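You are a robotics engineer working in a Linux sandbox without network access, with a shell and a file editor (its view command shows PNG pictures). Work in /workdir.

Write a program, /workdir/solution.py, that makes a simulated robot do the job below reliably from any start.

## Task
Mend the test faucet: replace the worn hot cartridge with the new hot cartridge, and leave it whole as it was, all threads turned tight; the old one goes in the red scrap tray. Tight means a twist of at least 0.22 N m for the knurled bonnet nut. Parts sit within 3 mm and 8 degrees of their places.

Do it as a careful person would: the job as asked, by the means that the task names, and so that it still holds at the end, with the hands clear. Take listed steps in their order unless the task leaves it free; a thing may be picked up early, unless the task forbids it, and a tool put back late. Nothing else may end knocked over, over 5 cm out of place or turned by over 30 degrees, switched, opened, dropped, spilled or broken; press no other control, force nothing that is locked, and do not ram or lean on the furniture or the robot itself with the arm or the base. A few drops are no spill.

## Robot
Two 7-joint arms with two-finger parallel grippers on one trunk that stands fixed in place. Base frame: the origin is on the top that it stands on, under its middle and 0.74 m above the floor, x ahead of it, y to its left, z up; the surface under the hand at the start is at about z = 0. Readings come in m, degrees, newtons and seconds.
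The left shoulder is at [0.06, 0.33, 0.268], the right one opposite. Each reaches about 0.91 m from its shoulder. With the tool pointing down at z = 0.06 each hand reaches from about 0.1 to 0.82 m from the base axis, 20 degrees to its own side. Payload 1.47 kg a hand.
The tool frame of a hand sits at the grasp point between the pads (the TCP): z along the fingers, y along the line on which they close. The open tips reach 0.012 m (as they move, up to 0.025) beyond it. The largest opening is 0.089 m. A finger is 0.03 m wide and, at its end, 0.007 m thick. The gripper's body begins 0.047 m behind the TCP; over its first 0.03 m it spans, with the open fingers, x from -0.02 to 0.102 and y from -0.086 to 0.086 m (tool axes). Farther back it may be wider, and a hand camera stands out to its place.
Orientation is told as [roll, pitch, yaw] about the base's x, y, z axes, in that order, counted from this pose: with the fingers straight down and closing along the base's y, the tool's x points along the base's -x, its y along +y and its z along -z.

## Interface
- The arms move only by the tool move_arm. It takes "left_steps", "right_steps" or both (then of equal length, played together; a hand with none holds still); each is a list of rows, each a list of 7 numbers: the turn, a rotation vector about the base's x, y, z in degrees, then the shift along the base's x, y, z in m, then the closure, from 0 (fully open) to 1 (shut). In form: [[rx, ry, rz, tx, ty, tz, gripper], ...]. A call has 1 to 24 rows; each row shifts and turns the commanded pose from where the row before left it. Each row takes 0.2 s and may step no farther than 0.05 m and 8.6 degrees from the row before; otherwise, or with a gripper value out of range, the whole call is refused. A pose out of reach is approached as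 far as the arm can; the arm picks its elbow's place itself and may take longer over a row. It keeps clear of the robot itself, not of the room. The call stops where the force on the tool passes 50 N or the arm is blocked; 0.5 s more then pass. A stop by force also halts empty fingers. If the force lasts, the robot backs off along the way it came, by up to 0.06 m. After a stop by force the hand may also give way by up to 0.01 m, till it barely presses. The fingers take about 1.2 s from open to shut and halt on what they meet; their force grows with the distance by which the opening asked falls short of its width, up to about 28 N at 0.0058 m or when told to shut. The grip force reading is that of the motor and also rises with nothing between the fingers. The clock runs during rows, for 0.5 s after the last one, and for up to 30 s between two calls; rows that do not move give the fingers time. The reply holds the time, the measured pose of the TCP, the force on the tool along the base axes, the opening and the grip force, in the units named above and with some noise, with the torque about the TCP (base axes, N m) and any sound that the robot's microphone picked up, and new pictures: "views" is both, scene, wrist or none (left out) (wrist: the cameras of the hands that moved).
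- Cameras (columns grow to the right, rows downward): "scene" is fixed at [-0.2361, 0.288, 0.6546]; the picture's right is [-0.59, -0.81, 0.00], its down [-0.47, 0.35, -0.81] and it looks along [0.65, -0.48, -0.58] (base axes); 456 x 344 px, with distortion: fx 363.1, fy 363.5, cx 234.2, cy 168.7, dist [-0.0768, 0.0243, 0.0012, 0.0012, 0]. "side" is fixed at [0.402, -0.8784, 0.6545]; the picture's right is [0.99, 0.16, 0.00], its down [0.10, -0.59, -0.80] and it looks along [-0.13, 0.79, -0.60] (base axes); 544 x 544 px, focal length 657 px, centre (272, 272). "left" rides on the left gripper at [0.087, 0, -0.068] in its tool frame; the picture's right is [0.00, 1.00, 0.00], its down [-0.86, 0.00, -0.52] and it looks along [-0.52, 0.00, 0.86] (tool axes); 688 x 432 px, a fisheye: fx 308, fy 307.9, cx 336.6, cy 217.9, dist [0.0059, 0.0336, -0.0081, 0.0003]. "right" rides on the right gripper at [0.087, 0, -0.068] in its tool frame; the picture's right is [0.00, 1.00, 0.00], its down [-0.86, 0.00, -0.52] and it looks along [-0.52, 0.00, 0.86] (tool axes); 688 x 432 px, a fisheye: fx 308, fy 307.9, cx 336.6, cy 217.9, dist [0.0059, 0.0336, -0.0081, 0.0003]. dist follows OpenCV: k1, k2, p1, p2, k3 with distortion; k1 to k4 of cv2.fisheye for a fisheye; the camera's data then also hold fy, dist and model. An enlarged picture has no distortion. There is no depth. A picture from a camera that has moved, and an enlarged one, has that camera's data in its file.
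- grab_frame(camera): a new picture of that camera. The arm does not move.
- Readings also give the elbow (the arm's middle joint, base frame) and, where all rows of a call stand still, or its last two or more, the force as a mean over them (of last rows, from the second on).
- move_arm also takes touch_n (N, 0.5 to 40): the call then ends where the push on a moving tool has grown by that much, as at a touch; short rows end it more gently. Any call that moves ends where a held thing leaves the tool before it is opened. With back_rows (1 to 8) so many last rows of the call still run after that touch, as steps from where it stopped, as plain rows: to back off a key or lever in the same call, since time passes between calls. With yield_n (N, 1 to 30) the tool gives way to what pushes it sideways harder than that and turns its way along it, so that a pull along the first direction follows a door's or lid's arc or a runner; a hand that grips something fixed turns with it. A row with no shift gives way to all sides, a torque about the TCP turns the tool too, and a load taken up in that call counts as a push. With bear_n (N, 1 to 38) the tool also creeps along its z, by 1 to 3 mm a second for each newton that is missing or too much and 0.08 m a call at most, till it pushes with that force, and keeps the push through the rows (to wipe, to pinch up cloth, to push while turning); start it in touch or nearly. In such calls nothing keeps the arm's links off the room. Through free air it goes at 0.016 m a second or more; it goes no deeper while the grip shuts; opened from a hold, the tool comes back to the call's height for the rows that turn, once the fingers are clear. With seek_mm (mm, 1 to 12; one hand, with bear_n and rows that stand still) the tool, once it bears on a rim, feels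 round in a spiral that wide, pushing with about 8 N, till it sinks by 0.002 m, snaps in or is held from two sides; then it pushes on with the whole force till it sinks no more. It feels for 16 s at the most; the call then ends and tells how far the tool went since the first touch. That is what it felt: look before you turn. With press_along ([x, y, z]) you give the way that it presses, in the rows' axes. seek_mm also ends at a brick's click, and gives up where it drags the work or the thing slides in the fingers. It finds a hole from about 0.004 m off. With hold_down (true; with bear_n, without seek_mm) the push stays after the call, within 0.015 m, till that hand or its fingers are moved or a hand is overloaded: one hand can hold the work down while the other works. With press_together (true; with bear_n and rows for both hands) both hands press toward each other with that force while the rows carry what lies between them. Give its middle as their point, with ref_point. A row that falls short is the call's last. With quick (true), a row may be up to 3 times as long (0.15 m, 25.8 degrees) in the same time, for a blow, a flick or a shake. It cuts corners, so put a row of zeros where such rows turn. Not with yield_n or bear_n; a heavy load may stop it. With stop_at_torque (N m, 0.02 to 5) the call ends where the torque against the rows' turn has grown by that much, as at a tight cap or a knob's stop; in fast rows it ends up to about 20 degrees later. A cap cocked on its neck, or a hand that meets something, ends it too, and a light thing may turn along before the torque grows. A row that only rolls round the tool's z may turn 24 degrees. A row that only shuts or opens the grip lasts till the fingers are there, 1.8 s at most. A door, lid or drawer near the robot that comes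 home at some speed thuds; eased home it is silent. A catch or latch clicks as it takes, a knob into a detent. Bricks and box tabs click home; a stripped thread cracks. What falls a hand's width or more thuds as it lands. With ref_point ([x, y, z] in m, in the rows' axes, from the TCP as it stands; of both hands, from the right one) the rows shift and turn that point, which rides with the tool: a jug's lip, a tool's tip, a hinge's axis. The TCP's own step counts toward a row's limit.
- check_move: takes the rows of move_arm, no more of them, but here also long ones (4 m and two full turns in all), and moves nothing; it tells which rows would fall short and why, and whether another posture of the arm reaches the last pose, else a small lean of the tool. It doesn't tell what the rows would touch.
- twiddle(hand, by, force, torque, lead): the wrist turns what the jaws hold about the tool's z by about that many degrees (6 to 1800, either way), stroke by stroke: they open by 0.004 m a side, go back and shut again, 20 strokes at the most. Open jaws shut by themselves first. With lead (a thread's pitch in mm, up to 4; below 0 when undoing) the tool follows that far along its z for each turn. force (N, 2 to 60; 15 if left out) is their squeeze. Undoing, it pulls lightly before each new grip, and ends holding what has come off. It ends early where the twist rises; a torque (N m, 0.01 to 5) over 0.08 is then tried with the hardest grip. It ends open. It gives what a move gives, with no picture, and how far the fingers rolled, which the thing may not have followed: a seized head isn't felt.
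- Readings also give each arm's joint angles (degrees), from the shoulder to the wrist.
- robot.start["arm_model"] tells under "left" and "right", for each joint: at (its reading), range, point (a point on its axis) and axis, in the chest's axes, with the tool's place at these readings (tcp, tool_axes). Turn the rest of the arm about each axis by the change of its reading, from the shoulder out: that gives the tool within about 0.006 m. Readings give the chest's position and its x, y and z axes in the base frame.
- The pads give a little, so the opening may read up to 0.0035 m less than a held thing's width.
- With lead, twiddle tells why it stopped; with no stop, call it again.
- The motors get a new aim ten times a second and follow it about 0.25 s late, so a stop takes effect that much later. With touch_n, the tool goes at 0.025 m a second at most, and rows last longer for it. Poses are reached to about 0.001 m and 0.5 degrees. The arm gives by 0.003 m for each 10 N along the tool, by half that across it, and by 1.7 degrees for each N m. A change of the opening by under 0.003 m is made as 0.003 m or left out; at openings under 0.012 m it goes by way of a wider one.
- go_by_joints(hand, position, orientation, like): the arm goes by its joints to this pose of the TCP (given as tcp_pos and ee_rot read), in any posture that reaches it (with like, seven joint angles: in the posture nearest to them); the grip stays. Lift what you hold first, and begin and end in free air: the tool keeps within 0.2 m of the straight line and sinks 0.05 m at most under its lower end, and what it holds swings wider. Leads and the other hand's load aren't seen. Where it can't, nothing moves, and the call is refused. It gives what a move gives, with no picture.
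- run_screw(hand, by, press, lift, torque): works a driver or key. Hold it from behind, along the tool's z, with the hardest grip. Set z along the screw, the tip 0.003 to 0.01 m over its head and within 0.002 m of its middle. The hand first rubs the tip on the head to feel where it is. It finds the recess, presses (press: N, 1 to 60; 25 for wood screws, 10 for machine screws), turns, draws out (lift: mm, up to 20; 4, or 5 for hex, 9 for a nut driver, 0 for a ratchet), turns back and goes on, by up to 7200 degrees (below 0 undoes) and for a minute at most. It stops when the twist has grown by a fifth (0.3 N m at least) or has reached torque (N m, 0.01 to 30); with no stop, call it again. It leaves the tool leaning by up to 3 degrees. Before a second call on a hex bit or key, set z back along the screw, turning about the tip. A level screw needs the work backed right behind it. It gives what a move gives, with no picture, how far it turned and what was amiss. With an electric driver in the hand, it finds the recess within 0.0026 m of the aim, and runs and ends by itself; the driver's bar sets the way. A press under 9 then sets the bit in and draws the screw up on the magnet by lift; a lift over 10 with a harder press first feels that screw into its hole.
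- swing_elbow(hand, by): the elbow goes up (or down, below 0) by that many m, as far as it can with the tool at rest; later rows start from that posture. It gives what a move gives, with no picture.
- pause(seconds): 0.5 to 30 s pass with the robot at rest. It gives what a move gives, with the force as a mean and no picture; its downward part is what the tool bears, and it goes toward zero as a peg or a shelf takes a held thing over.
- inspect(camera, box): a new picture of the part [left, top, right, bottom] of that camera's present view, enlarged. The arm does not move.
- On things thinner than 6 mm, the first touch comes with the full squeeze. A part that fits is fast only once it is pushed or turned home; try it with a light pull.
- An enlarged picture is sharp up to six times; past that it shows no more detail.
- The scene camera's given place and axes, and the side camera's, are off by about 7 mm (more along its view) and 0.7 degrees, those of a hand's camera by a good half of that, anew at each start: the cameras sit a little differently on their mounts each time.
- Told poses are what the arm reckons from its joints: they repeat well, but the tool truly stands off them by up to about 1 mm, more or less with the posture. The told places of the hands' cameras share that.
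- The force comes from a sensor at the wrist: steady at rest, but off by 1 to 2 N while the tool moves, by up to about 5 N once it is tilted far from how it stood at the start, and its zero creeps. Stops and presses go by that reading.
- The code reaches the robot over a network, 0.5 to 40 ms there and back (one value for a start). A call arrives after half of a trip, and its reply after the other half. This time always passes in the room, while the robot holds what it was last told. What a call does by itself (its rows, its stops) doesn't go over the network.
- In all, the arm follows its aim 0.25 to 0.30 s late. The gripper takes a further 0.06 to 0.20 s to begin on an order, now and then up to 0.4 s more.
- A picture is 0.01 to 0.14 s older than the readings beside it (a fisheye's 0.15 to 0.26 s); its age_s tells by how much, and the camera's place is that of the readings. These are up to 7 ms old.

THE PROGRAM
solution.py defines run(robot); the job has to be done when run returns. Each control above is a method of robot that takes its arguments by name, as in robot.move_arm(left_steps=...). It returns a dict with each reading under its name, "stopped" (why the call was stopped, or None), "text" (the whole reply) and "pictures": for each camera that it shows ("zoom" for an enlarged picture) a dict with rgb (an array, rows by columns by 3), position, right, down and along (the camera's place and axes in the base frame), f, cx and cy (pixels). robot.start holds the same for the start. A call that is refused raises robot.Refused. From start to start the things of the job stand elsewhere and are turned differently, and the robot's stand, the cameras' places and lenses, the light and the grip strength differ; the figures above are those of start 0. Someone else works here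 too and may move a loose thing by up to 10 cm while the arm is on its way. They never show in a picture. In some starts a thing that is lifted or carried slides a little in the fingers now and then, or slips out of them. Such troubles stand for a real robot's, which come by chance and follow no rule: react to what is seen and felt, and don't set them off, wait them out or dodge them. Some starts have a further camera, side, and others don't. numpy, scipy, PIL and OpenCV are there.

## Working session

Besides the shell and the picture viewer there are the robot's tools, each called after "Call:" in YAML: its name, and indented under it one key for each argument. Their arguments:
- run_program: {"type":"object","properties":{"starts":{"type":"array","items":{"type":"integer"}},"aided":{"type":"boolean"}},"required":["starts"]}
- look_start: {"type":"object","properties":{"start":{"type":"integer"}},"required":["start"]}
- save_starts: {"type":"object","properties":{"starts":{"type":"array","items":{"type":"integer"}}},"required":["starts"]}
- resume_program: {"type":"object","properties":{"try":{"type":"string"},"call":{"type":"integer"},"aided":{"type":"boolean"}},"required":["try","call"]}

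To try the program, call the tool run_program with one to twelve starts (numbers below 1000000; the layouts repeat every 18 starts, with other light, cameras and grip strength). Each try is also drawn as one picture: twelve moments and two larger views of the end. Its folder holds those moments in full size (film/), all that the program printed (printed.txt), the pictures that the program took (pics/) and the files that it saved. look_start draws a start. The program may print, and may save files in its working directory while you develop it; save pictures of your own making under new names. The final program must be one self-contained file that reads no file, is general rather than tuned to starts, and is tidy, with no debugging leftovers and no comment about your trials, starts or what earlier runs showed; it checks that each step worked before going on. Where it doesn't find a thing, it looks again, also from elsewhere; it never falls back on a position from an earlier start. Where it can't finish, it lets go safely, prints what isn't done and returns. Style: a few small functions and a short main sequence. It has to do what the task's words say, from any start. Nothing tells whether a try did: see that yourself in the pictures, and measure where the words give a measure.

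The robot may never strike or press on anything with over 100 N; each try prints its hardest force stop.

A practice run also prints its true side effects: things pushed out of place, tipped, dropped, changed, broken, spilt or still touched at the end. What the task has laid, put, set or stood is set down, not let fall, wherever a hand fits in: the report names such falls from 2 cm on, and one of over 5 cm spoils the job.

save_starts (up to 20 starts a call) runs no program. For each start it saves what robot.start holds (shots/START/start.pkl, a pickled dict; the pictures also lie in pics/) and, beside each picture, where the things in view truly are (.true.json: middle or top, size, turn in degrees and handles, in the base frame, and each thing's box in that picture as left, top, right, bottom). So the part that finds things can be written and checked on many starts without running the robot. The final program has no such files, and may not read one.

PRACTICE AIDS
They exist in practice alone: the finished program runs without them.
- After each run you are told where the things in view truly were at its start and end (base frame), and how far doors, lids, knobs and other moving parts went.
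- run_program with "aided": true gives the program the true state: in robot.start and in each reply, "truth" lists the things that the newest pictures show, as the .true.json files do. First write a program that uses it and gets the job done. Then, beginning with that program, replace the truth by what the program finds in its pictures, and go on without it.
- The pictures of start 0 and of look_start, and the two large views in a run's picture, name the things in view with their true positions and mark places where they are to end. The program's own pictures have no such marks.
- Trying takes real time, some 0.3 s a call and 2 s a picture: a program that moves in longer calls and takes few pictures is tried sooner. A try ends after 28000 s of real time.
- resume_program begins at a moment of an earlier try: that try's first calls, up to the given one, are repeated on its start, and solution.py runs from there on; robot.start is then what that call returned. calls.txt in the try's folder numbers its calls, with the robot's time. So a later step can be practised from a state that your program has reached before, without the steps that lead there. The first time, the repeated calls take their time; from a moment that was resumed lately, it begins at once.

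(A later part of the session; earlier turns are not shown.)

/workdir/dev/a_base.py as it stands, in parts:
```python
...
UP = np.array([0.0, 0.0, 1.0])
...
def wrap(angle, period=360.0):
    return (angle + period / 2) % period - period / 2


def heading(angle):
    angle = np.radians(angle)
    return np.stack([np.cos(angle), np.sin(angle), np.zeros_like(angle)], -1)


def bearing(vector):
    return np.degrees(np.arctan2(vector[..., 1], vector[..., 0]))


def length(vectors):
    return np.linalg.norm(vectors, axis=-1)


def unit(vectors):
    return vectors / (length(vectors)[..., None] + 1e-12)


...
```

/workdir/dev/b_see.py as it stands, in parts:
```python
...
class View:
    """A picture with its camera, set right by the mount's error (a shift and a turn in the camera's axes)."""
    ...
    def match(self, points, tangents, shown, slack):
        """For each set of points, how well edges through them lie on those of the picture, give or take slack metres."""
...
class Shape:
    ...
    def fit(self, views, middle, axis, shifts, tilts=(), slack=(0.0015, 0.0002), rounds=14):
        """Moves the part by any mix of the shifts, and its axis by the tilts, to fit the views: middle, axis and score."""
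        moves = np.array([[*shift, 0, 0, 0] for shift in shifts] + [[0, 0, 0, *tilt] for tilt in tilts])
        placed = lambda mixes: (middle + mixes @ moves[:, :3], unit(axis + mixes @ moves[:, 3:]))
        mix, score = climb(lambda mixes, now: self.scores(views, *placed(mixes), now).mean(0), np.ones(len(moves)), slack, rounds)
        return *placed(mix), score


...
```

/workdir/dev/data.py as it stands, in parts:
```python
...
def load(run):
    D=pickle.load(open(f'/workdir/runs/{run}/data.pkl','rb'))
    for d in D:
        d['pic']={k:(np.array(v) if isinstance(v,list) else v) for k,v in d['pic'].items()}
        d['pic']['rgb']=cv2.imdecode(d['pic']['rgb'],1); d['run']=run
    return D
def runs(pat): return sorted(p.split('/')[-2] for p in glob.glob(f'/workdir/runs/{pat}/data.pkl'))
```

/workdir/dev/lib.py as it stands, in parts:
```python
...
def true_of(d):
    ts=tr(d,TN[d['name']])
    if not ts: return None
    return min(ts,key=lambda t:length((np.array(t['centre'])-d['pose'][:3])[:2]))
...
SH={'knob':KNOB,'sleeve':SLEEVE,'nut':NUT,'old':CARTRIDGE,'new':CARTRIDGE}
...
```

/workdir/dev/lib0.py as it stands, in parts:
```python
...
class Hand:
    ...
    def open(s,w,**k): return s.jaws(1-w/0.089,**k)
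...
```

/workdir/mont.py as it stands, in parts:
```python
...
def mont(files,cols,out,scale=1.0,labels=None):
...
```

```bash
cd /workdir; cat dev/z_dev.py; echo ------; cat dev/e10.py; echo ------; cat dev/p2.py
```

```text
import time, traceback, pickle, collections
np.set_printoptions(precision=4,suppress=True,linewidth=200)
LOG=open('log.txt','w'); DATA=[]; WHY=collections.Counter()
def say(*a): print(*a,file=LOG,flush=True)
def log(arm, r):
    arm.reply=r
    extra=[l[:200] for l in r['text'].split('\n') if not l.startswith(('left_','right_','chest','clock','truth','left joints','right joints'))]
    say(f"  {arm.side[0]} t={r['clock']:.1f}",arm.pose.round(4).tolist(),'F',arm.force.tolist(),'T',arm.torque.tolist(),'w',arm.width,'j',arm.joints.round().astype(int).tolist(),'e%.2f'%r[arm.side+'_elbow'][2],extra)
def keep(arm,r,tag,name,**more):
    for k,p in r['pictures'].items():
        p=dict(p); p['rgb']=cv2.imencode('.png',p['rgb'])[1]
        DATA.append(dict(tag=tag,name=name,kind=k,pic=p,pose=arm.pose.copy(),axes=arm.axes.copy(),width=float(arm.width),truth=r.get('truth'),side=arm.side,clock=arm.reply['clock'],**more))
------
PARTS={'knob':dict(t='hot knob',pinch=0.0145,w=0.0455,seat=0.077,h=0.031,r=0.023,low=0.002),
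 'sleeve':dict(t='trim sleeve',pinch=0.02,w=0.045,seat=0.030,h=0.035,r=0.023,low=0.006),
 'nut':dict(t='knurled bonnet nut',pinch=0.0085,w=0.0375,seat=0.042,h=0.017,r=0.019,low=0.002),
 'old':dict(t='worn hot cartridge',pinch=0.038,w=0.012,seat=0.034,h=0.056,r=0.0095,low=0.025),
 'new':dict(t='hot cartridge',pinch=0.038,w=0.012,seat=0.034,h=0.056,r=0.0095,low=0.025)}
KNOWN={}; AX={}
def zoom(arm,r,point,radius):
    c=r['pictures'][arm.side]
    q=np.array([c['right'],c['down'],c['along']])@(point-np.array(c['position']))
    t=np.arctan2(np.hypot(*q[:2]),q[2]); uv=np.array([c['cx'],c['cy']])+c['f']*t*q[:2]/np.hypot(*q[:2]); s=c['f']*radius/np.linalg.norm(q)
    box=np.clip(np.r_[uv-s,uv+s],0,[688,432,688,432]).round().astype(int).tolist()
    return arm.robot.inspect(camera=arm.side,box=box)
def truth(arm,name,tag='',z=False):
    room=arm.room; arm.stay()
    r=arm.robot.grab_frame(camera=arm.side); keep(arm,r,tag,name,axis=AX.get(name))
    if name is None: return r
    ts=[t for t in r['truth'] if t['name']==PARTS[name]['t'] and np.linalg.norm(np.array(t['centre'][:2])-room.faucet.world([0.2,0,0])[:2])>0.005]
    for t in ts:
        c=np.array(t['centre'])
        say('TRUTH',tag,name,t['centre'],t['yaw'],t['tilt'],'in hand',(arm.axes.T@(c-arm.pose[:3])*1000).round(1),'dyaw',round(wrap(t['yaw']-arm.pose[3]),1))
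        KNOWN[name]=t
        if z:
            try: zr=zoom(arm,r,c,0.04); zr['truth']=r['truth']; keep(arm,zr,tag,name,axis=AX.get(name))
            except arm.robot.Refused: pass
    if not ts: say('TRUTH',tag,name,'unseen')
    return KNOWN.get(name)
def grasp(name,mid,axis,yaw,tilt,floor):
    p=PARTS[name]; g=pose(mid+axis*(p['pinch']-p['h']/2),yaw,tilt); g=shifted(g,-0.013*tool_axes(g)[:,2])
    low=p['low'] if axis[2]>0.9 else 0.002
    return shifted(g,UP*max(0,floor+low-over_table(g,p['w'])))
HELD={}
def grip(arm,name,mid,axis):
    arm.jaws(0)
    if abs(arm.width-PARTS[name]['w'])>0.004: raise Trouble('bad grip')
    HELD['mid']=arm.axes.T@(mid-arm.pose[:3]); HELD['axis']=arm.axes.T@axis
    arm.load=np.array([[*HELD['mid'],max(PARTS[name]['r'],PARTS[name]['h']/2)]]); arm.room.rods.pop(name,None)
def take_off(arm,name,y):
    p=PARTS[name]; H=arm.room.faucet.origin; mid=H+UP*(p['seat']+p['h']/2)
    arm.jaws(p['w']+0.016)
    g=grasp(name,mid,UP,y,0,p['seat']); arm.travel([(0,[pose(H+UP*0.155,y),g])],('valve','board'))
    truth(arm,name,'seated',1)
    arm.move(shifted(g,UP*0.03)); arm.move(g,touch_n=5); grip(arm,name,mid,UP)
    if name=='nut':
        for k in range(14):
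            arm.move(arm.aim+[0,0,0.0005,120,0],turn=20)
            if k>=7:
                arm.move(shifted(arm.aim,UP*0.003),0.0015)
                if arm.force[2]>-2.5: break
                arm.move(shifted(arm.aim,-UP*0.003))
            arm.jaws(0.048); arm.move(shifted(g,UP*0.0005*(k+1)),turn=20); arm.jaws(0)
    arm.move(shifted(arm.aim,UP*0.008),0.002)
    arm.move(shifted(arm.aim,UP*(0.12-p['seat'])),0.01)
    truth(arm,name,'held',1)
def spots(arm,gap=0.055):
    room=arm.room
    p=room.faucet.world(grid(np.arange(-0.3,0.5,0.01),np.arange(-0.3,0.1,0.01),[0.02]))
    ok=(room.distance(p)>gap)&(length(p-arm.base)>0.25)&(length(p-arm.base*[1,-1,1])>0.25)&(length(p-arm.base)<0.68)&(length(p)>0.14)
    p=p[ok]*[1,1,0]; p=p[np.argsort(length(p-room.faucet.origin))]; out=[]
    for q in p:
        if all(length(q-o)>0.03 for o in out): out.append(q)
    return out[::2][:30]
def park(arm,name,tilts):
    p=PARTS[name]; opts=[]
    for s in spots(arm,0.07):
        for y in range(0,360,30):
            for k,t in enumerate(tilts):
                R=tool_axes(pose(s,y,t)); a=R@HELD['axis']
                z=p['h']/2*abs(a[2])+p['r']*np.hypot(*a[:2])
                g=pose(s+UP*z-R@HELD['mid'],y,t); g=shifted(g,UP*max(0,0.002-over_table(g,arm.width)))
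                opts.append((k*50+300*length(s-arm.room.faucet.origin)+0.1*abs(wrap(y-arm.aim[3])),[shifted(g,UP*0.04),g]))
    st=arm.travel(opts,width=p['w']+0.02); g=st[-1]
    truth(arm,name,'carried',1)
    t=arm.move(shifted(g,-UP*min(0.006,over_table(g,arm.width)-0.001)),touch_n=3); say('touch',t,'over table',over_table(arm.pose,arm.width))
    a=arm.axes@HELD['axis']; say('axis',a)
    AX[name]=UP*np.sign(a[2]) if abs(a[2])>0.6 else unit(a*[1,1,0])
    arm.jaws(p['w']+0.02); arm.load=np.zeros((0,4)); arm.move(shifted(arm.aim,0.02*UP-0.05*arm.axes[:,2]))
    t=truth(arm,name,'parked'); c=np.array(t['centre'])
    arm.room.rods[name]=(c,c,0.028)
def look(arm,name,n=2):
    c=np.array(KNOWN[name]['centre']); done=[]
    for k in range(n):
        st=arm.travel([(abs(wrap(y-arm.aim[3]))*0.1+(500 if any(abs(wrap(y-d))<70 for d in done) else 0),[pose(c*[1,1,0]+UP*z,y)]) for z in ((0.11,0.2),(0.2,))[k%2] for y in range(0,360,15)]); done.append(st[0][3])
        truth(arm,name,'look',1)
def pick(arm,name,tilts,sign=None):
    p=PARTS[name]; arm.jaws(p['w']+0.02)
    c=np.array(KNOWN[name]['centre']); a=AX[name]
    ys=range(0,360,15) if abs(a[2])>0.9 else [bearing(a*sign)]
    opts=[]
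    for y in ys:
        for k,t in enumerate(tilts):
            g=grasp(name,c,a,y,t,0); opts.append((50*k+0.1*abs(wrap(y-arm.aim[3])),[shifted(g,0.015*UP-0.06*tool_axes(g)[:,2]),shifted(g,0.015*UP),g]))
    st=arm.travel(opts,(name,))
    truth(arm,name,'above',1)
    for g in st[1:]:
        if arm.move(g,touch_n=5): say('TOUCHED on the way down')
    grip(arm,name,c,a); arm.move(st[1],0.01); arm.move(st[0]); truth(arm,name,'held',1)
def rest(arm):
    s=1 if arm.side=='left' else -1
    arm.travel([(k*30+0.1*abs(wrap(y-arm.aim[3])),[pose(arm.base+heading(s*b)*0.26+UP*0.42,y)]) for k,b in enumerate((20,0,-15)) for y in range(0,360,30)])
    tcp,R,pts,_=arm.chain(arm.joints); bones=[pts[1],pts[3],pts[5],pts[6],tcp-0.03*R[:,2]]
    for i,e in enumerate(zip(bones,bones[1:])): arm.room.rods[f'arm {i}']=(*e,0.06)
def survey(arm):
    H=arm.room.faucet.origin; out=bearing(H-arm.base)+180
    s=np.sign(wrap(arm.aim[3]-out))
    for z,d in ((0.33,135),(0.33,45),(0.33,-45),(0.33,-135),(0.22,-110),(0.18,0),(0.14,110)):
        try: arm.travel([(abs(e),[pose(H+UP*z,out+s*d+e)]) for e in (0,-20,20,-40,40)])
        except Trouble as e: say('survey view',z,d,e); continue
        truth(arm,None,'survey')
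def setup(robot):
    room=Room(); arms=[Arm(robot,s,room) for s in ('left','right')]
    T={t['name']:t for t in robot.start['truth'] if 'centre' in t}
    room.faucet=Frame(T['hot knob']['centre'],T['hot knob']['yaw']); fy=room.faucet.yaw; H=room.faucet.origin
    lf=T['leaflet']; room.leaflet=Frame(np.array(lf['centre'])-0.0965*heading(lf['yaw']+90),lf['yaw'])
    main,other=sorted(arms,key=lambda a:np.linalg.norm(a.base-room.faucet.world([0.1,0,0])))
    room.tray=Frame(room.faucet.world([0.38,-0.06,0]),fy); room.rods['valve']=(H,H+UP*0.09,0.026)
    h=room.faucet.world([-0.17,-0.08,-0.02]); room.rods['holder']=(h,h,0.04)
    rest(other); survey(main)
    for d in [dict(truth=robot.start['truth'])]+DATA:
        for t in d['truth']:
            if t['name']=='hot cartridge': KNOWN['new']=t
    c=np.array(KNOWN['new']['centre'])*[1,1,0]; AX['new']=UP
    room.rods['new']=(c,c+UP*0.045,0.014)
    return main
def job(robot):
    arm=setup(robot); fy=arm.room.faucet.yaw
    for name,y in (('knob',fy),('sleeve',fy),('nut',fy-45)):
        take_off(arm,name,y); park(arm,name,[0]); look(arm,name)
        try:
            pick(arm,name,[-30,-20]); park(arm,name,[50,45]); look(arm,name,3)
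            pick(arm,name,[-30,-20,-10],1); park(arm,name,[arm.aim[4]+d for d in (60,50)]); look(arm,name)
        except Trouble as e:
            say('GAVE UP',name,e)
            if len(arm.load): park(arm,name,[arm.aim[4]])
    take_off(arm,'old',fy); park(arm,'old',[0]); look(arm,'old')
    for name in ('old','new'):
        pick(arm,name,[-30,-20]); park(arm,name,[50,45]); look(arm,name,3)
    survey(arm)
def run(robot):
    try: job(robot); print('DONE')
    except Trouble as e: say('FAILED',e,traceback.format_exc()[-900:]); print('FAILED',e)
    pickle.dump(DATA,open('data.pkl','wb'))
------
import time, traceback
LOG=open('log.txt','w'); DATA=[]
def say(*a): print(*a,file=LOG,flush=True)
def log(arm, tag=''):
    r=arm.reply
    extra=[l[:200] for l in r['text'].split('\n') if not l.startswith(('left_','right_','chest','clock','truth','left joints','right joints'))]
    say(f"  {arm.side[0]} {tag} t={r['clock']:.1f}",arm.pose.round(4).tolist(),'F',arm.force.tolist(),'T',arm.torque.tolist(),'w',arm.width,'j',arm.joints.round().astype(int).tolist(),extra)

PARTS={'knob':dict(t='hot knob',grip=0.026,w=0.0455,seat=0.077,h=0.031,r=0.023),
 'sleeve':dict(t='trim sleeve',grip=0.033,w=0.045,seat=0.030,h=0.035,r=0.023),
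 'nut':dict(t='knurled bonnet nut',grip=0.027,w=0.0375,seat=0.042,h=0.017,r=0.019),
 'old':dict(t='worn hot cartridge',grip=0.05,w=0.012,seat=0.034,h=0.056,r=0.012),
 'new':dict(t='hot cartridge',grip=0.05,w=0.012,seat=0.034,h=0.056,r=0.012)}
KNOWN={}
def keep(arm,r,tag,name):
    for k,p in r['pictures'].items():
        p=dict(p); p['rgb']=cv2.imencode('.png',p['rgb'])[1]
        DATA.append(dict(tag=tag,name=name,kind=k,pic=p,pose=arm.pose.copy(),axes=arm.axes.copy(),width=arm.width,truth=r.get('truth'),side=arm.side,clock=r.get('clock',arm.reply['clock'])))
def zoom(arm,r,point,radius):
    c=r['pictures'][arm.side]
    q=np.array([c['right'],c['down'],c['along']])@(point-np.array(c['position']))
    t=np.arctan2(np.hypot(*q[:2]),q[2]); uv=np.array([c['cx'],c['cy']])+c['f']*t*q[:2]/np.hypot(*q[:2]); s=c['f']*radius/np.linalg.norm(q)
    box=np.clip(np.r_[uv-s,uv+s],0,[688,432,688,432]).round().astype(int).tolist()
    return arm.robot.inspect(camera=arm.side,box=box)
def truth(arm,name,room,tag='',z=False):
    r=arm.robot.grab_frame(camera=arm.side); keep(arm,r,tag,name)
    if name is None: return r
    ts=[t for t in r['truth'] if t['name']==PARTS[name]['t'] and np.linalg.norm(np.array(t['centre'][:2])-room.faucet.world([0.2,0,0])[:2])>0.005]
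    for t in ts:
        c=np.array(t['centre'])
        say('TRUTH',tag,name,t['centre'],t['yaw'],t['tilt'],'in hand',(arm.axes.T@(c-arm.pose[:3])*1000).round(1),'dyaw',round(wrap(t['yaw']-arm.pose[3]),1))
        KNOWN[name]=t
        if z:
            try: zr=zoom(arm,r,c,0.04); zr['truth']=r['truth']; keep(arm,zr,tag,name)
            except arm.robot.Refused: pass
    if not ts: say('TRUTH',tag,name,'unseen')
    return KNOWN.get(name)
def load_of(name):
    p=PARTS[name]
    return np.array([[0,0,p['grip']-p['r']*0.8,p['r']]])
def travel(arm,goals,width,load=None,skip=()):
    t=time.time()
    path,goal=arm.plan(goals,width,load,skip)
    if path is None: raise Trouble('no route %s from %s %s'%(dict(WHY),arm.aim.round(3),arm.joints.round()))
    say('   route',len(path),'top %.2f'%path[:,2].max(),'plan %.1fs'%(time.time()-t),goal[-1].round(3).tolist())
    why=arm.play(path)
    if why: raise Trouble(why)
    return goal
def yaws(best,step=15): return [best+d for d in sorted(range(-180,180,step),key=abs)]
def grip(arm,name):
    arm.jaws(0)
    if abs(arm.width-PARTS[name]['w'])>0.004: raise Trouble('bad grip')
def chk(why):
    if why: raise Trouble(why)
def spots(arm,room):
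    u,v=np.meshgrid(np.arange(-0.3,0.5,0.01),np.arange(-0.3,0.1,0.01))
    p=room.faucet.world(np.c_[u.ravel(),v.ravel(),0*u.ravel()+0.02])
    ok=(room.distance(p)>0.055)&(np.linalg.norm(p-arm.base,axis=1)>0.25)&(np.linalg.norm(p-arm.base*[1,-1,1],axis=1)>0.25)&(np.linalg.norm(p-arm.base,axis=1)<0.68)&(np.linalg.norm(p,axis=1)>0.14)
    p=p[ok]*[1,1,0]
    p=p[np.argsort(np.linalg.norm(p-room.faucet.origin,axis=1))]
    out=[]
    for q in p:
        if all(np.linalg.norm(q-o)>0.03 for o in out): out.append(q)
    return out
def park(arm,name,room,places=None,z=0):
    p=PARTS[name]; tl=arm.aim[4]
    gs=([pose(s+UP*(z+p['grip']+0.04),y,tl),pose(s+UP*(z+p['grip']+0.005),y,tl)] for s in (places or spots(arm,room)[:30]) for y in yaws(arm.aim[3],30))
    g=travel(arm,gs,p['w']+0.02,load_of(name),('tray',))
    truth(arm,name,room,'carried',1)
    chk(arm.move(raised(g[1],0.004),touch_n=4))
    why=arm.move(raised(g[1],-0.012),0.002,touch_n=3)
    arm.jaws(p['w']+0.02); arm.move(raised(arm.aim,0.07))
    t=truth(arm,name,room,'parked'); c=np.array(t['centre'])*[1,1,0]
    room.things[name]=(c,c+UP*(p['h']-0.015),p['r']+0.002)
def take_off(arm,name,room,ys):
    p=PARTS[name]; H=room.faucet.origin
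    arm.jaws(p['w']+0.016)
    g=travel(arm,([pose(H+UP*0.155,y),pose(H+UP*(p['seat']+p['grip']),y)] for y in ys),p['w']+0.016,skip=('valve',))
    truth(arm,name,room,'seated',1)
    arm.move(raised(g[1],0.03)); chk(arm.move(g[1],touch_n=5))
    grip(arm,name)
    if name=='nut':
        for k in range(14):
            chk(arm.move(arm.aim+[0,0,0.0005,120,0],turn=20))
            if k>=7:
                chk(arm.move(raised(arm.aim,0.003),0.0015))
                if arm.force[2]>-2.5: break
                arm.move(raised(arm.aim,-0.003))
            arm.jaws(0.048); chk(arm.move(raised(g[1],0.0005*(k+1)),turn=20)); grip(arm,name)
    chk(arm.move(raised(arm.aim,0.008),0.002))
    chk(arm.move(pose(H+UP*(0.11+p['grip']),*arm.aim[3:]),0.01))
    truth(arm,name,room,'lifted')
def pick(arm,name,room,ys=None,tilts=(0,-20,-30,20,30)):
    p=PARTS[name]
    arm.jaws(p['w']+0.02)
    for k in range(4):
        t=KNOWN[name]; c=np.array([*t['centre'][:2],0])
        if t['tilt']>10: raise Trouble('tumbled')
        room.things.pop(name,None)
        yy=ys(t) if ys else yaws(arm.aim[3],30)
        g=travel(arm,([pose(c+UP*(p['grip']+0.07),y,tl),pose(c+UP*p['grip'],y,tl)] for tl in tilts for y in yy),p['w']+0.02)
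        t=truth(arm,name,room,'above',1)
        if np.linalg.norm(t['centre'][:2]-c[:2])>0.002: say('MOVED',name); continue
        chk(arm.move(g[1],touch_n=5))
        t=truth(arm,name,room,'down')
        if np.linalg.norm(t['centre'][:2]-c[:2])>0.003: say('MOVED late',name); arm.move(g[0]); continue
        grip(arm,name); chk(arm.move(raised(g[1],0.04),0.01)); return truth(arm,name,room,'picked')
    raise Trouble('pick')
def put_on(arm,name,room,ys):
    p=PARTS[name]; H=room.faucet.origin
    g=travel(arm,([pose(H+UP*(0.11+p['grip']),y)] for y in ys),p['w'],load_of(name),('valve',))
    truth(arm,name,room,'carried',1)
    arm.move(pose(H+UP*((0.064 if name=='new' else 0.096)+p['grip']),*arm.aim[3:]))
    seat=pose(H+UP*(p['seat']+p['grip']),*arm.aim[3:])
    arm.move(raised(seat,-0.003),0.003,touch_n=4)
    say('GAP',name,arm.pose[2]-seat[2]); truth(arm,name,room,'touched')
    if name=='knob':
        for i in range(3):
            if arm.move(raised(arm.aim,-0.008),0.001,touch_n=20): break
        truth(arm,name,room,'pushed')
    if name=='nut':
        y0=arm.aim[3]
        for k in range(14):
            why=arm.move(arm.aim+[0,0,-0.0005,-120,0],turn=20 if k<7 else 8,stop_at_torque=0.15)
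            if why: break
            arm.jaws(0.048); chk(arm.move(pose(seat[:3]+UP*max(0,0.004-0.0005*k),y0),turn=20)); grip(arm,name)
        for i in range(12):
            if abs(arm.torque[2])>0.4: break
            arm.move(arm.aim+[0,0,0,-3,0])
    arm.jaws(p['w']+0.016); arm.move(pose(H+UP*0.155,*arm.aim[3:])); truth(arm,name,room,'fitted',1)
def rest(arm,room):
    s=1 if arm.side=='left' else -1
    turn=arm.aim[3]-bearing(arm.aim[:3]-arm.base)
    turn=wrap(turn); turn=np.copysign(max(abs(turn),60),turn)
    gs=[[pose(arm.base+heading(s*b)*r+UP*0.42,s*b+y)] for b,r in ((20,0.26),(0,0.26),(-15,0.26)) for y in (turn,-turn,180)]
    gs=[g for g in gs if arm.clearance(np.array(g),OPEN)[0]>0.03]
    travel(arm,gs,arm.width); arm.stand()
def survey(arm,room):
    H=room.faucet.origin; out=bearing(H-arm.base)+180
    s=np.sign(wrap(arm.aim[3]-out))
    for z,d in ((0.33,135),(0.33,45),(0.33,-45),(0.33,-135),(0.22,-110),(0.18,0),(0.14,110)):
        try: travel(arm,[[pose(H+UP*z,out+s*d+e)] for e in (0,-20,20,-40,40)],arm.width)
        except Trouble as e: say('survey view',z,d,e); continue
        arm.robot.pause(seconds=0.5); truth(arm,None,room,'survey')
def setup(robot):
    room=Room(); arms=[Arm(robot,s,room) for s in ('left','right')]
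    T={t['name']:t for t in robot.start['truth'] if 'centre' in t}
    room.faucet=Frame(T['hot knob']['centre'],T['hot knob']['yaw']); fy=room.faucet.yaw
    lf=T['leaflet']; room.leaflet=Frame(np.array(lf['centre'])-0.0965*heading(lf['yaw']+90),lf['yaw'])
    main,other=sorted(arms,key=lambda a:np.linalg.norm(a.base-room.faucet.world([0.1,0,0])))
    tray=room.faucet.world([0.38,-0.06,0]); room.things['tray']=(tray-0.02*heading(fy),tray+0.02*heading(fy),0.04)
    h=room.faucet.world([-0.17,-0.08,-0.02]); room.things['holder']=(h,h,0.04)
    rest(other,room); survey(main,room)
    for d in [dict(truth=robot.start['truth'])]+DATA:
        for t in d['truth']:
            if t['name']=='hot cartridge': KNOWN['new']=t
    c=np.array(KNOWN['new']['centre'])*[1,1,0]
    room.things['new']=(c,c+UP*0.045,0.014)
    return room,main,fy,tray
def fetch_new(main,room):
    lug=lambda t:[t['yaw'],t['yaw']+180]
    try: pick(main,'new',room,lug,(0,))
    except Trouble as e:
        if 'route' not in str(e): raise
        say('RELAY')
        pick(main,'new',room); park(main,'new',room)
        pick(main,'new',room,lug,(0,))
def whole(robot):
        room,main,fy,tray=setup(robot)
        lo=[fy-45,fy-30,fy-60,fy-75]
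        take_off(main,'knob',room,[fy]); park(main,'knob',room)
        take_off(main,'sleeve',room,[fy]); park(main,'sleeve',room)
        lo=[y for y in lo if abs(wrap(y+60-bearing(room.faucet.origin-main.base)))>75][0]
        take_off(main,'nut',room,[lo]); park(main,'nut',room)
        take_off(main,'old',room,[fy])
        for t in robot.grab_frame(camera=main.side)['truth']:
            if t['name']=='red scrap tray' and 'top' in t: tray=np.array(t['top'])*[1,1,0]; say('TRAY',tray)
        park(main,'old',room,[tray],0.004)
        fetch_new(main,room)
        put_on(main,'new',room,[fy])
        pick(main,'nut',room); put_on(main,'nut',room,[lo+120])
        pick(main,'sleeve',room); put_on(main,'sleeve',room,[fy])
        pick(main,'knob',room,lambda t:[t['yaw']+d for d in (0,45,-45,90,-90,180)]); put_on(main,'knob',room,[fy])
def short(robot):
        room,main,fy,tray=setup(robot)
        take_off(main,'knob',room,[fy]); park(main,'knob',room)
        pick(main,'new',room); park(main,'new',room)
        pick(main,'knob',room,lambda t:[t['yaw']+d for d in (0,45,-45,90,-90,180)]); put_on(main,'knob',room,[fy])
MODE=whole
def run(robot):
    try:
        MODE(robot); say('DONE'); print('DONE')
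    except Trouble as e:
        say('FAILED',e,traceback.format_exc()[-900:]); print('FAILED',e)
        robot.pause(seconds=3)
        for s in ('left','right'):
            a=Arm(robot,s,None); a.read(robot.pause(seconds=0.5)); keep(a,robot.grab_frame(camera=s),'failed',None)
    pickle.dump(DATA,open('data.pkl','wb'))
```

```bash
cd /workdir; cat dev/lib.py dev/data.py; echo -----; cat dev/t15.py; echo ----; cat dev/t11.py; echo ----; cat dev/t10.py; cat mont.py
```

```text
import sys,time,collections
sys.path.insert(0,'/workdir/dev')
from data import load,runs,mont
exec(open('/workdir/dev/a_base.py').read()); exec(open('/workdir/dev/b_see.py').read())
np.set_printoptions(precision=4,suppress=True,linewidth=200)
say=print
def draw(v,shape,mid,ax,col=(0,255,0),im=None):
    im=v.picture["rgb"][:,:,::-1].copy() if im is None else im
    p,t,s=shape.outline(mid[None],ax[None],v.eye,1.5)
    for q in v.project(p)[s]: cv2.circle(im,tuple((q*8).round().astype(int)),8 if not v.fisheye else 0,col,-1,cv2.LINE_AA,3)
    return im
def tr(d,name):
    return [t for t in d['truth'] if t['name']==name]
def dot(v,p,col):
    "centroid of the coloured dot near world point p, on plane z=p[2]"
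    g=grid(np.arange(-0.02,0.02,0.0004),np.arange(-0.02,0.02,0.0004),[0])+p
    px=v.project(g); c,ins=v.sample(v.picture["rgb"].astype(np.float32),px)
    if not ins.all(): return None
    s=(c[:,0]-c[:,1])/(c.sum(1)+30) if col=='r' else (c[:,2]-c[:,0])/(c.sum(1)+30)
    m=(s>0.4*s.max())&(s>0.05)
    n,l,st,ce=cv2.connectedComponentsWithStats(m.reshape(100,100).astype(np.uint8))
    if n<2: return None
    k=1+np.argmax(st[1:,4]); pts=np.argwhere(l==k)[:,::-1].astype(np.float32)
    h=cv2.convexHull(pts); M=cv2.moments(h)
    if not 0.75<M['m00']*0.16/(np.pi*9.3**2)<1.25: return None
    return v.project(p+[M['m01']/M['m00']*0.0004-0.02,M['m10']/M['m00']*0.0004-0.02,0])
def rough_cal(D):
    T={t['name']:np.array(t['centre']) for d in D[:7] for t in d['truth'] if 'centre' in t}
    obs=[]
    for d in D[:9]:
        if d['tag'] not in('survey','seated'): continue
        v=View(d['pic'])
        for j,(n,c) in enumerate((('hot knob','r'),('cold knob','b'))):
            q=dot(v,T[n]*[1,1,0]+UP*0.1072,c)
            if q is not None: obs.append((v,j,q))
    def res(x):
        P=np.array([[*x[6:8],0.1072],[*x[8:10],0.1072]])
        r=[(v.remount(x[:6]).project(P[j]).astype(float)-q)/v.focus*length(P[j]-v.eye)/0.0003 for v,j,q in obs]
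        return np.r_[np.ravel(r),x[:3]/0.004,x[3:6]/0.007,(length(P[0]-P[1])-0.2)/0.0003]
    x0=np.r_[np.zeros(6),T['hot knob'][:2],T['cold knob'][:2]]
    from scipy.optimize import approx_fprime
    r=least_squares(res,x0,jac=lambda x:approx_fprime(x,res,1e-4),loss='soft_l1')
    return r.x[:6],r.x[6:]-x0[6:],np.sqrt(np.mean(r.fun[:-7]**2))*0.3,len(obs)
TN={'knob':'hot knob','sleeve':'trim sleeve','nut':'knurled bonnet nut','old':'worn hot cartridge','new':'hot cartridge'}
def true_of(d):
    ts=tr(d,TN[d['name']])
    if not ts: return None
    return min(ts,key=lambda t:length((np.array(t['centre'])-d['pose'][:3])[:2]))
def hough(items,h,rmax=27,zmax=60,step=0.1,half=False):
    "items: (view, mid, axis)"
    R=np.arange(2,rmax,step); Z=np.arange(-2,zmax,step); acc=np.zeros((len(Z),len(R)))
    ph=np.linspace(0,2*np.pi,48,endpoint=False)
    for v,m,a in items:
        x=unit((v.eye-m)-((v.eye-m)@a)*a); y=np.cross(a,x)
        rad=np.cos(ph)[:,None]*x+np.sin(ph)[:,None]*y; tan=-np.sin(ph)[:,None]*x+np.cos(ph)[:,None]*y
        for i,z in enumerate(Z):
            P=m+a*(z/1000-h/2)+R[:,None,None]/1000*rad
            acc[i]+=v.match(P,np.broadcast_to(tan,P.shape),np.ones(P.shape[:2]),0.00001)
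    return R,Z,acc/len(items)
def show_hough(R,Z,acc,n=16):
    from scipy.ndimage import maximum_filter
    pk=np.argwhere((acc==maximum_filter(acc,7))); pk=sorted(pk,key=lambda p:-acc[tuple(p)])[:n]
    print('  '.join('(%.1f,%.1f):%.2f'%(R[j],Z[i],acc[i,j]) for i,j in pk))
    im=cv2.applyColorMap((acc[::-1].clip(0,None)/acc.max()*255).astype(np.uint8),cv2.COLORMAP_INFERNO)
    return cv2.resize(im,None,fx=1.5,fy=1.5)
import pickle
def groups(pat='016*',kind='zoom'):
    "sets of pictures of one part in one state"
    C=pickle.load(open('/workdir/dev/cal.pkl','rb')); out=[]
    for r in runs(pat):
        cur=None
        for i,d in enumerate(load(r)):
            d['i']=i
            if d['tag'] in('carried','held','survey'): cur=None
            if d['kind']==('zoom' if kind=='zoom' else d['side']) and d['tag'] in('look','above') and true_of(d):
                t=true_of(d)
                if cur is None or cur['name']!=d['name'] or length(np.subtract(cur['t']['centre'],t['centre']))>0.0015:
                    cur=dict(run=r,name=d['name'],t=t,views=[],axis=d.get('axis') if d.get('axis') is not None else UP,idx=[]); out.append(cur)
                cur['views'].append(View(d['pic'],C[r])); cur['idx'].append(i)
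    return out
def turned(axis,tilts):
    a=unit(np.cross(axis,[0.3,0.5,0.8])); return unit(axis+tilts[:,:1]*a+tilts[:,1:]*np.cross(axis,a))
SH={'knob':KNOB,'sleeve':SLEEVE,'nut':NUT,'old':CARTRIDGE,'new':CARTRIDGE}
def room_of(D):
    T={t['name']:t for d in D[:7] for t in d['truth']}; room=Room(); room.faucet=Frame(T['hot knob']['centre'],T['hot knob']['yaw'])
    L=T['leaflet']; room.leaflet=Frame(np.array(L['centre'])-0.0965*heading(L['yaw']+90),L['yaw'])
    Y=T['red scrap tray']; room.tray=Frame(Y.get('top',Y.get('centre')),Y['yaw']); return room,T
import pickle,glob,cv2,numpy as np,sys
sys.path.insert(0,'/workdir')
from mont import mont
def load(run):
    D=pickle.load(open(f'/workdir/runs/{run}/data.pkl','rb'))
    for d in D:
        d['pic']={k:(np.array(v) if isinstance(v,list) else v) for k,v in d['pic'].items()}
        d['pic']['rgb']=cv2.imdecode(d['pic']['rgb'],1); d['run']=run
    return D
def runs(pat): return sorted(p.split('/')[-2] for p in glob.glob(f'/workdir/runs/{pat}/data.pkl'))
-----
from lib import *
import lib
rg=np.random.default_rng(1)
G=[g for g in groups('016*') if g['t']['tilt']>10 and g['name']!='nut']
cases=[]
for g in G:
    c=np.array(g['t']['centre'])
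    for k in range(len(g['views'])-1):
        if g['name']=='sleeve' and g['t']['tilt']>170: continue
        cases.append((g,[g['views'][k],g['views'][k+1]],c*[1,1,0]+np.r_[rg.uniform(-0.008,0.008,2),0]))
for arg in sys.argv[1:]:
    exec(arg,vars(lib)); bad=[]; S=[]
    for g,V,c0 in cases:
        m,a,s=search(SH[g['name']],V,c0+grid(*[np.arange(-0.015,0.016,0.003)]*2,[0]),RESTS)
        if length(m-g['t']['centre'])>0.004 or abs(np.degrees(np.arccos(a[2]))-g['t']['tilt'])>10: bad.append((g['name'],g['t']['tilt'],round(s,2)))
        else: S.append(s)
        for v in V: v.fields={}
    print(arg,len(cases),'bad',bad,'scores',np.percentile(S,[0,10,50]),flush=True)
----
from lib import *
C=pickle.load(open('cal.pkl','rb'))
for r in runs('014*')+runs('016*'):
    D=load(r); room,T=room_of(D); V=[View(d['pic'],C[r]) for d in D[:4]]
    t0=time.time()
    sp=room.faucet.world(grid(np.arange(-0.35,0.55,0.002),np.arange(-0.35,0.35,0.002),[0]))
    sp=sp[room.distance(sp+UP*0.01)>0.005]; cl=clutter(V,sp+UP*0.005); c=np.array(T['hot cartridge']['centre'])*[1,1,0]
    print(r,'clutter med %.3f at cart %.3f'%(np.median(cl),cl[length(sp-c).argmin()]),end=' ')
    sp=sp[cl>0.06]
    s=np.sort(CARTRIDGE.scores(V,sp+UP*0.028,UP,0.001),0)[-2:].mean(0)
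    print(len(sp),'%.1fs'%(time.time()-t0),[(int(length(sp[i]-c)*1000),round(float(s[i]),2)) for i in peaks(sp,s,0.03,5)])
----
from lib import *
C={};ims=[]
for r in runs('014*')+runs('016*'):
    D=load(r); T={t['name']:t for d in D[:7] for t in d['truth']}; F=Frame(T['hot knob']['centre'],T['hot knob']['yaw'])
    S=[d for d in D[:7] if d['tag']=='survey']; Z=[d for d in D if d['tag']=='seated' and d['kind']=='zoom'][0]
    t0=time.time()
    V=[View(d['pic']) for d in S[:4]]
    f=max([g for v in V for g in faucet_guesses(v)],key=lambda g:g[0])[1]
    m,f=calibrate(V,f); e0=(f.origin-F.origin)[:2]*1000
    m,f=calibrate(V+[View(S[-1]['pic'],m),View(Z['pic'],m)],f); C[r]=m
    t1=time.time()
    lf=find_leaflet(V,f); L=T['leaflet']; L=Frame(np.array(L['centre'])-0.0965*heading(L['yaw']+90),L['yaw'])
    t2=time.time()
    ty=find_tray(V); Y=T['red scrap tray']; Y=Frame(Y.get('top',Y.get('centre')),Y['yaw'])
    print(r,e0.round(1),((f.origin-F.origin)[:2]*1000).round(1),'%.2f'%(f.yaw-F.yaw),'leaf',(L.local(lf.origin)*1000).round()[:2],round(lf.yaw-L.yaw),'tray',ty and ((Y.local(ty.origin)*1000).round()[:2],round(wrap(ty.yaw-Y.yaw,180))),'t %.1f %.1f %.1f'%(t1-t0,t2-t1,time.time()-t2))
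    us,vs=np.arange(-0.5,0.7,0.004),np.arange(-0.5,0.4,0.004)
    c=clutter(V,f.world(grid(us,vs,[0]))).reshape(len(us),len(vs)).T[::-1]
    ims.append(cv2.applyColorMap((c/0.25*255).clip(0,255).astype(np.uint8),cv2.COLORMAP_TURBO))
mont(ims,4,'/workdir/view/a.png',1.3)
pickle.dump(C,open('cal.pkl','wb'))
import sys,cv2,numpy as np
def mont(files,cols,out,scale=1.0,labels=None):
    ims=[cv2.imread(f) if isinstance(f,str) else f for f in files]
    ims=[cv2.resize(i,None,fx=scale,fy=scale,interpolation=cv2.INTER_AREA if scale<1 else cv2.INTER_CUBIC) for i in ims]
    h=max(i.shape[0] for i in ims);w=max(i.shape[1] for i in ims)
    rows=(len(ims)+cols-1)//cols
    M=np.zeros((rows*h,cols*w,3),np.uint8)
    for k,i in enumerate(ims):
        r,c=divmod(k,cols);M[r*h:r*h+i.shape[0],c*w:c*w+i.shape[1]]=i
        l=labels[k] if labels else (files[k][-28:] if isinstance(files[k],str) else str(k))
        cv2.putText(M,l,(c*w+3,r*h+14),cv2.FONT_HERSHEY_SIMPLEX,0.45,(0,255,0),1)
    cv2.imwrite(out,M)
if __name__=='__main__':
    mont(sys.argv[4:],int(sys.argv[2]),sys.argv[1],float(sys.argv[3]))
```

View /workdir/start0/pics/000_side.png

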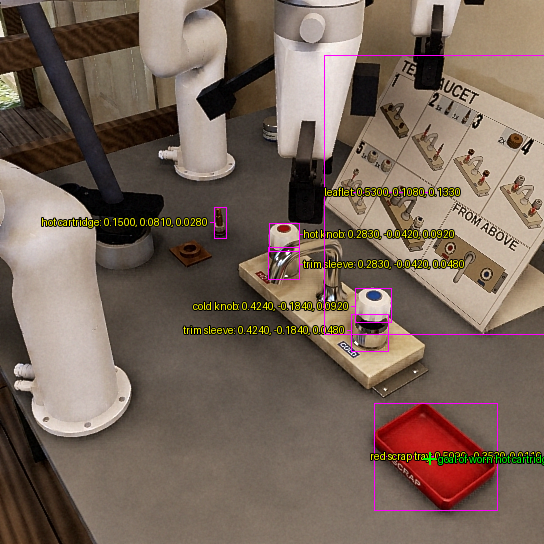

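```bash
cd /workdir/dev; cat > t16.py <<'E'
from lib import *
C=pickle.load(open('cal.pkl','rb'))
ims=[];lab=[]
for r in runs('014*')[:4]+runs('016*')[:1]:
    D=load(r); cnt=collections.Counter((d['tag'],d['name'],d['kind']) for d in D)
    if r.endswith('18') or r.startswith('016'): print(r,dict(cnt))
    if r.startswith('014'):
        for d in D:
            if d['kind']=='zoom' and d['tag'] in('carried','above') and len(ims)<20 and r[-2:] in('18','19'):
                ims.append(cv2.resize(d['pic']['rgb'][:,:,::-1],(300,300),interpolation=cv2.INTER_AREA)); lab.append(f"{d['tag']} {d['name']} {d['pic']['rgb'].shape[:2]}")
mont(ims,5,'/workdir/view/a.png',1,lab)
E
python t16.py
```

```text
014_start18 {('survey', None, 'right'): 7, ('seated', 'knob', 'right'): 1, ('seated', 'knob', 'zoom'): 1, ('lifted', 'knob', 'right'): 1, ('carried', 'knob', 'right'): 2, ('carried', 'knob', 'zoom'): 2, ('parked', 'knob', 'right'): 1, ('above', 'new', 'right'): 1, ('above', 'new', 'zoom'): 1, ('down', 'new', 'right'): 1, ('picked', 'new', 'right'): 1, ('carried', 'new', 'right'): 1, ('carried', 'new', 'zoom'): 1, ('parked', 'new', 'right'): 1, ('above', 'knob', 'right'): 1, ('above', 'knob', 'zoom'): 1, ('down', 'knob', 'right'): 1, ('picked', 'knob', 'right'): 1, ('touched', 'knob', 'right'): 1, ('pushed', 'knob', 'right'): 1, ('fitted', 'knob', 'right'): 1, ('fitted', 'knob', 'zoom'): 1}
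016_start36 {('survey', None, 'right'): 14, ('seated', 'knob', 'right'): 1, ('seated', 'knob', 'zoom'): 1, ('held', 'knob', 'right'): 3, ('held', 'knob', 'zoom'): 3, ('carried', 'knob', 'right'): 3, ('carried', 'knob', 'zoom'): 3, ('parked', 'knob', 'right'): 3, ('look', 'knob', 'right'): 7, ('look', 'knob', 'zoom'): 7, ('above', 'knob', 'right'): 2, ('above', 'knob', 'zoom'): 2, ('seated', 'sleeve', 'right'): 1, ('seated', 'sleeve', 'zoom'): 1, ('held', 'sleeve', 'right'): 3, ('held', 'sleeve', 'zoom'): 3, ('carried', 'sleeve', 'right'): 3, ('carried', 'sleeve', 'zoom'): 3, ('parked', 'sleeve', 'right'): 3, ('look', 'sleeve', 'right'): 7, ('look', 'sleeve', 'zoom'): 7, ('above', 'sleeve', 'right'): 2, ('above', 'sleeve', 'zoom'): 2, ('seated', 'nut', 'right'): 1, ('seated', 'nut', 'zoom'): 1, ('held', 'nut', 'right'): 3, ('held', 'nut', 'zoom'): 3, ('carried', 'nut', 'right'): 3, ('carried', 'nut', 'zoom'): 3, ('parked', 'nut', 'right'): 3, ('look', 'nut', 'right'): 7, ('look', 'nut', 'zoom'): 7, ('above', 'nut', 'right'): 2, ('above', 'nut', 'zoom'): 2, ('seated', 'old', 'right'): 1, ('seated', 'old', 'zoom'): 1, ('held', 'old', 'right'): 2, ('held', 'old', 'zoom'): 2, ('carried', 'old', 'right'): 2, ('carried', 'old', 'zoom'): 2, ('parked', 'old', 'right'): 2, ('look', 'old', 'right'): 5, ('look', 'old', 'zoom'): 5, ('above', 'old', 'right'): 1, ('above', 'old', 'zoom'): 1, ('above', 'new', 'right'): 1, ('above', 'new', 'zoom'): 1, ('held', 'new', 'right'): 1, ('held', 'new', 'zoom'): 1, ('carried', 'new', 'right'): 1, ('carried', 'new', 'zoom'): 1, ('parked', 'new', 'right'): 1, ('look', 'new', 'right'): 3, ('look', 'new', 'zoom'): 3}
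```

View /workdir/view/a.png

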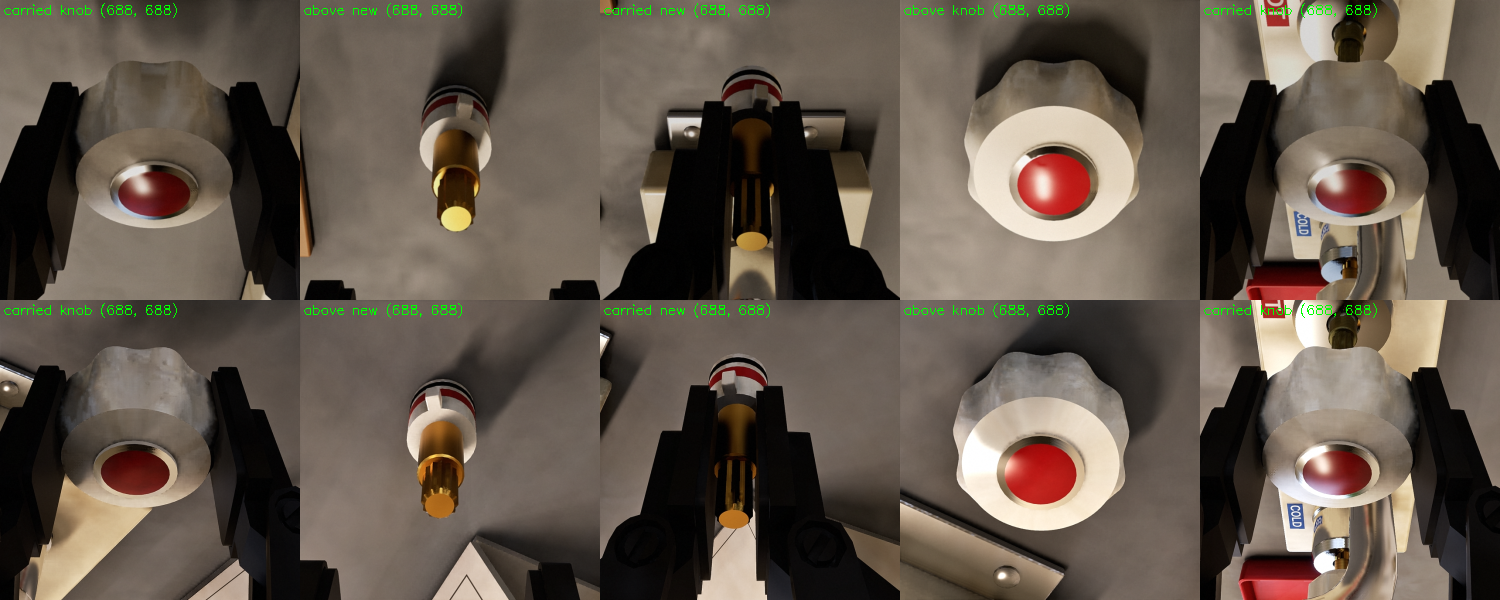

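```bash
cd /workdir/dev; cat > t17.py <<'E'
from lib import *
C=pickle.load(open('cal.pkl','rb'))
def lines(*pl,n=6):
    P=[];T=[]
    for l in pl:
        l=np.array(l,float)
        for a,b in zip(l,l[1:]):
            k=max(1,int(length(b-a)/0.7)); s=(np.arange(k)[:,None]+0.5)/k
            P.append(a+s*(b-a)); T.append(np.repeat([unit(b-a)],k,0))
    return np.concatenate(P),np.concatenate(T)
ph=np.arange(0,361,2.5); fl=heading(ph)*(22.9-1.2*np.cos(np.radians(8*ph)))[:,None]
lug=[[(x,9.5,22.6),(x,13.5,22.6),(x,13.5,17)] for x in(-2,2)]+[[(-2,13.5,z),(2,13.5,z)] for z in(17,22.6)]
MK={'knob':(lines(fl+UP*5,fl+UP*21.3),45),'new':(lines(*lug,*[np.multiply(l,[-1,-1,1]) for l in lug]),180)}; MK['old']=MK['new']
def spin(name,views,mid,axis,mark,slack=0.0002,lim=-0.3):
    (P,T),per=MK[name]; sh=SH[name]
    an=np.arange(-per/2,per/2,1.0); x=Rotation.from_rotvec(an[:,None]*axis,degrees=True).apply(unit(mark-axis*(mark@axis)))
    F=np.stack([x,np.cross(axis,x),np.broadcast_to(axis,x.shape)],1)
    pts=mid+(P/1000-UP*sh.height/2)@F; tg=T@F; out=unit(P*[1,1,0])@F
    sc=0
    for v in views:
        e=unit(v.eye-mid); top=P[:,2]>20
        shown=(out@e+np.where(top,TOP,0.0)*(e@axis))>lim
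        sc=sc+v.match(pts,tg,shown,slack)/len(views)
    return an,sc
TOP=0.6
if __name__=='__main__':
  items=[]
  for r in runs('014*')+runs('016*')+runs('015*'):
    if r not in C: continue
    for d in load(r):
        if d['kind']=='zoom' and d['name'] in MK and true_of(d) and true_of(d)['tilt']<5: items.append((r,d))
  res=collections.defaultdict(list)
  for r,d in items:
    t=true_of(d); v=View(d['pic'],C[r]); sh=SH[d['name']]
    m,a,s=sh.fit([v],np.array(t['centre']),UP,0.0015*np.eye(3))
    an,sc=spin(d['name'],[v],m,UP,heading(t['yaw']))
    k=sc.argmax(); far=np.abs(wrap(an-an[k],MK[d['name']][1]))>12
    face=wrap(t['yaw']+90-bearing(v.eye-m),180)
    res[d['name'],d['tag']].append('%+d(%.2f/%.2f%s)'%(an[k],sc[k],sc[far].max(),'' if d['name']=='knob' else ' f%d'%face))
  for k in sorted(res): print(k,' '.join(res[k]))
E
python t17.py
```

```text
('knob', 'above') +0(0.31/0.07) +0(0.32/0.07) +0(0.33/0.07) +0(0.31/0.06) +0(0.36/0.06) +0(0.32/0.06) +0(0.31/0.06) +0(0.33/0.08) +0(0.33/0.07) +0(0.26/0.05) +0(0.35/0.07) +0(0.24/0.06) +1(0.26/0.09) +0(0.26/0.07) +0(0.26/0.08)
('knob', 'carried') +0(0.19/0.06) +0(0.19/0.06) -1(0.16/0.06) +0(0.17/0.06) +0(0.16/0.06) +0(0.18/0.04) +0(0.15/0.05) +0(0.19/0.06) +0(0.18/0.08) +0(0.19/0.06) +0(0.18/0.06) +0(0.18/0.05) +0(0.19/0.07) +0(0.16/0.05) -1(0.15/0.04) -1(0.16/0.05) -1(0.19/0.06) +0(0.20/0.06) +0(0.14/0.09) +0(0.14/0.08) +0(0.18/0.05) +0(0.15/0.07) -3(0.12/0.07) +0(0.15/0.05)
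('knob', 'fitted') +0(0.25/0.06) +0(0.24/0.05) +0(0.25/0.04) +0(0.27/0.05) +0(0.26/0.06) +0(0.27/0.05) +0(0.23/0.05) +0(0.25/0.05) +0(0.28/0.06)
('knob', 'held') +0(0.20/0.06) +4(0.04/0.00) +0(0.18/0.07) -1(0.05/0.01) -3(0.12/0.09) +0(0.06/0.03) +0(0.15/0.05) +0(0.09/0.02)
('knob', 'look') +0(0.33/0.06) +0(0.40/0.06) +0(0.38/0.09) +0(0.47/0.10) +0(0.37/0.07) +0(0.43/0.09) +0(0.35/0.06) +0(0.43/0.08)
('knob', 'seated') +0(0.27/0.05) +0(0.24/0.05) +0(0.27/0.05) +0(0.29/0.06) +0(0.28/0.04) +0(0.29/0.06) -1(0.27/0.05) +0(0.29/0.05) +0(0.29/0.06) +0(0.26/0.05) +0(0.25/0.07) +0(0.28/0.06) +0(0.25/0.04) +0(0.31/0.06) +0(0.27/0.06) +0(0.28/0.04)
('new', 'above') +1(0.35/0.17 f-13) -1(0.38/0.20 f12) +0(0.45/0.17 f78) -1(0.27/0.17 f10) +0(0.51/0.17 f-82) +0(0.50/0.17 f-82) +0(0.54/0.24 f66) +0(0.27/0.14 f-3) -1(0.42/0.18 f54) -1(0.45/0.15 f45) +1(0.38/0.22 f-7) -1(0.37/0.25 f34) +0(0.52/0.19 f35) +0(0.40/0.10 f24)
('new', 'carried') +1(0.20/0.09 f-12) +0(0.27/0.13 f13) +81(0.08/0.06 f78) +0(0.24/0.09 f10) -4(0.35/0.22 f-83) -78(0.10/0.10 f-81) +1(0.37/0.29 f-3) -11(0.11/0.10 f55) -20(0.12/0.09 f45) +0(0.26/0.11 f-6)
('new', 'held') -1(0.34/0.20 f34) +1(0.29/0.17 f34) +1(0.29/0.15 f23)
('old', 'above') +0(0.47/0.21 f-73) +2(0.47/0.20 f-14) +1(0.48/0.15 f-60)
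('old', 'carried') -62(0.11/0.09 f-87) -89(0.08/0.07 f-89) +61(0.08/0.08 f88)
('old', 'held') -62(0.10/0.08 f-87) +0(0.25/0.21 f-73) -60(0.11/0.07 f-89) +0(0.31/0.15 f-14) -57(0.11/0.08 f88) +3(0.34/0.20 f-61)
('old', 'look') -1(0.53/0.21 f-87) -1(0.28/0.15 f-12) +1(0.59/0.25 f-88) +1(0.34/0.13 f-14) +1(0.54/0.20 f89) +1(0.24/0.08 f-16)
('old', 'seated') -85(0.12/0.10 f-87) +89(0.13/0.09 f-88) -82(0.12/0.10 f89)
```

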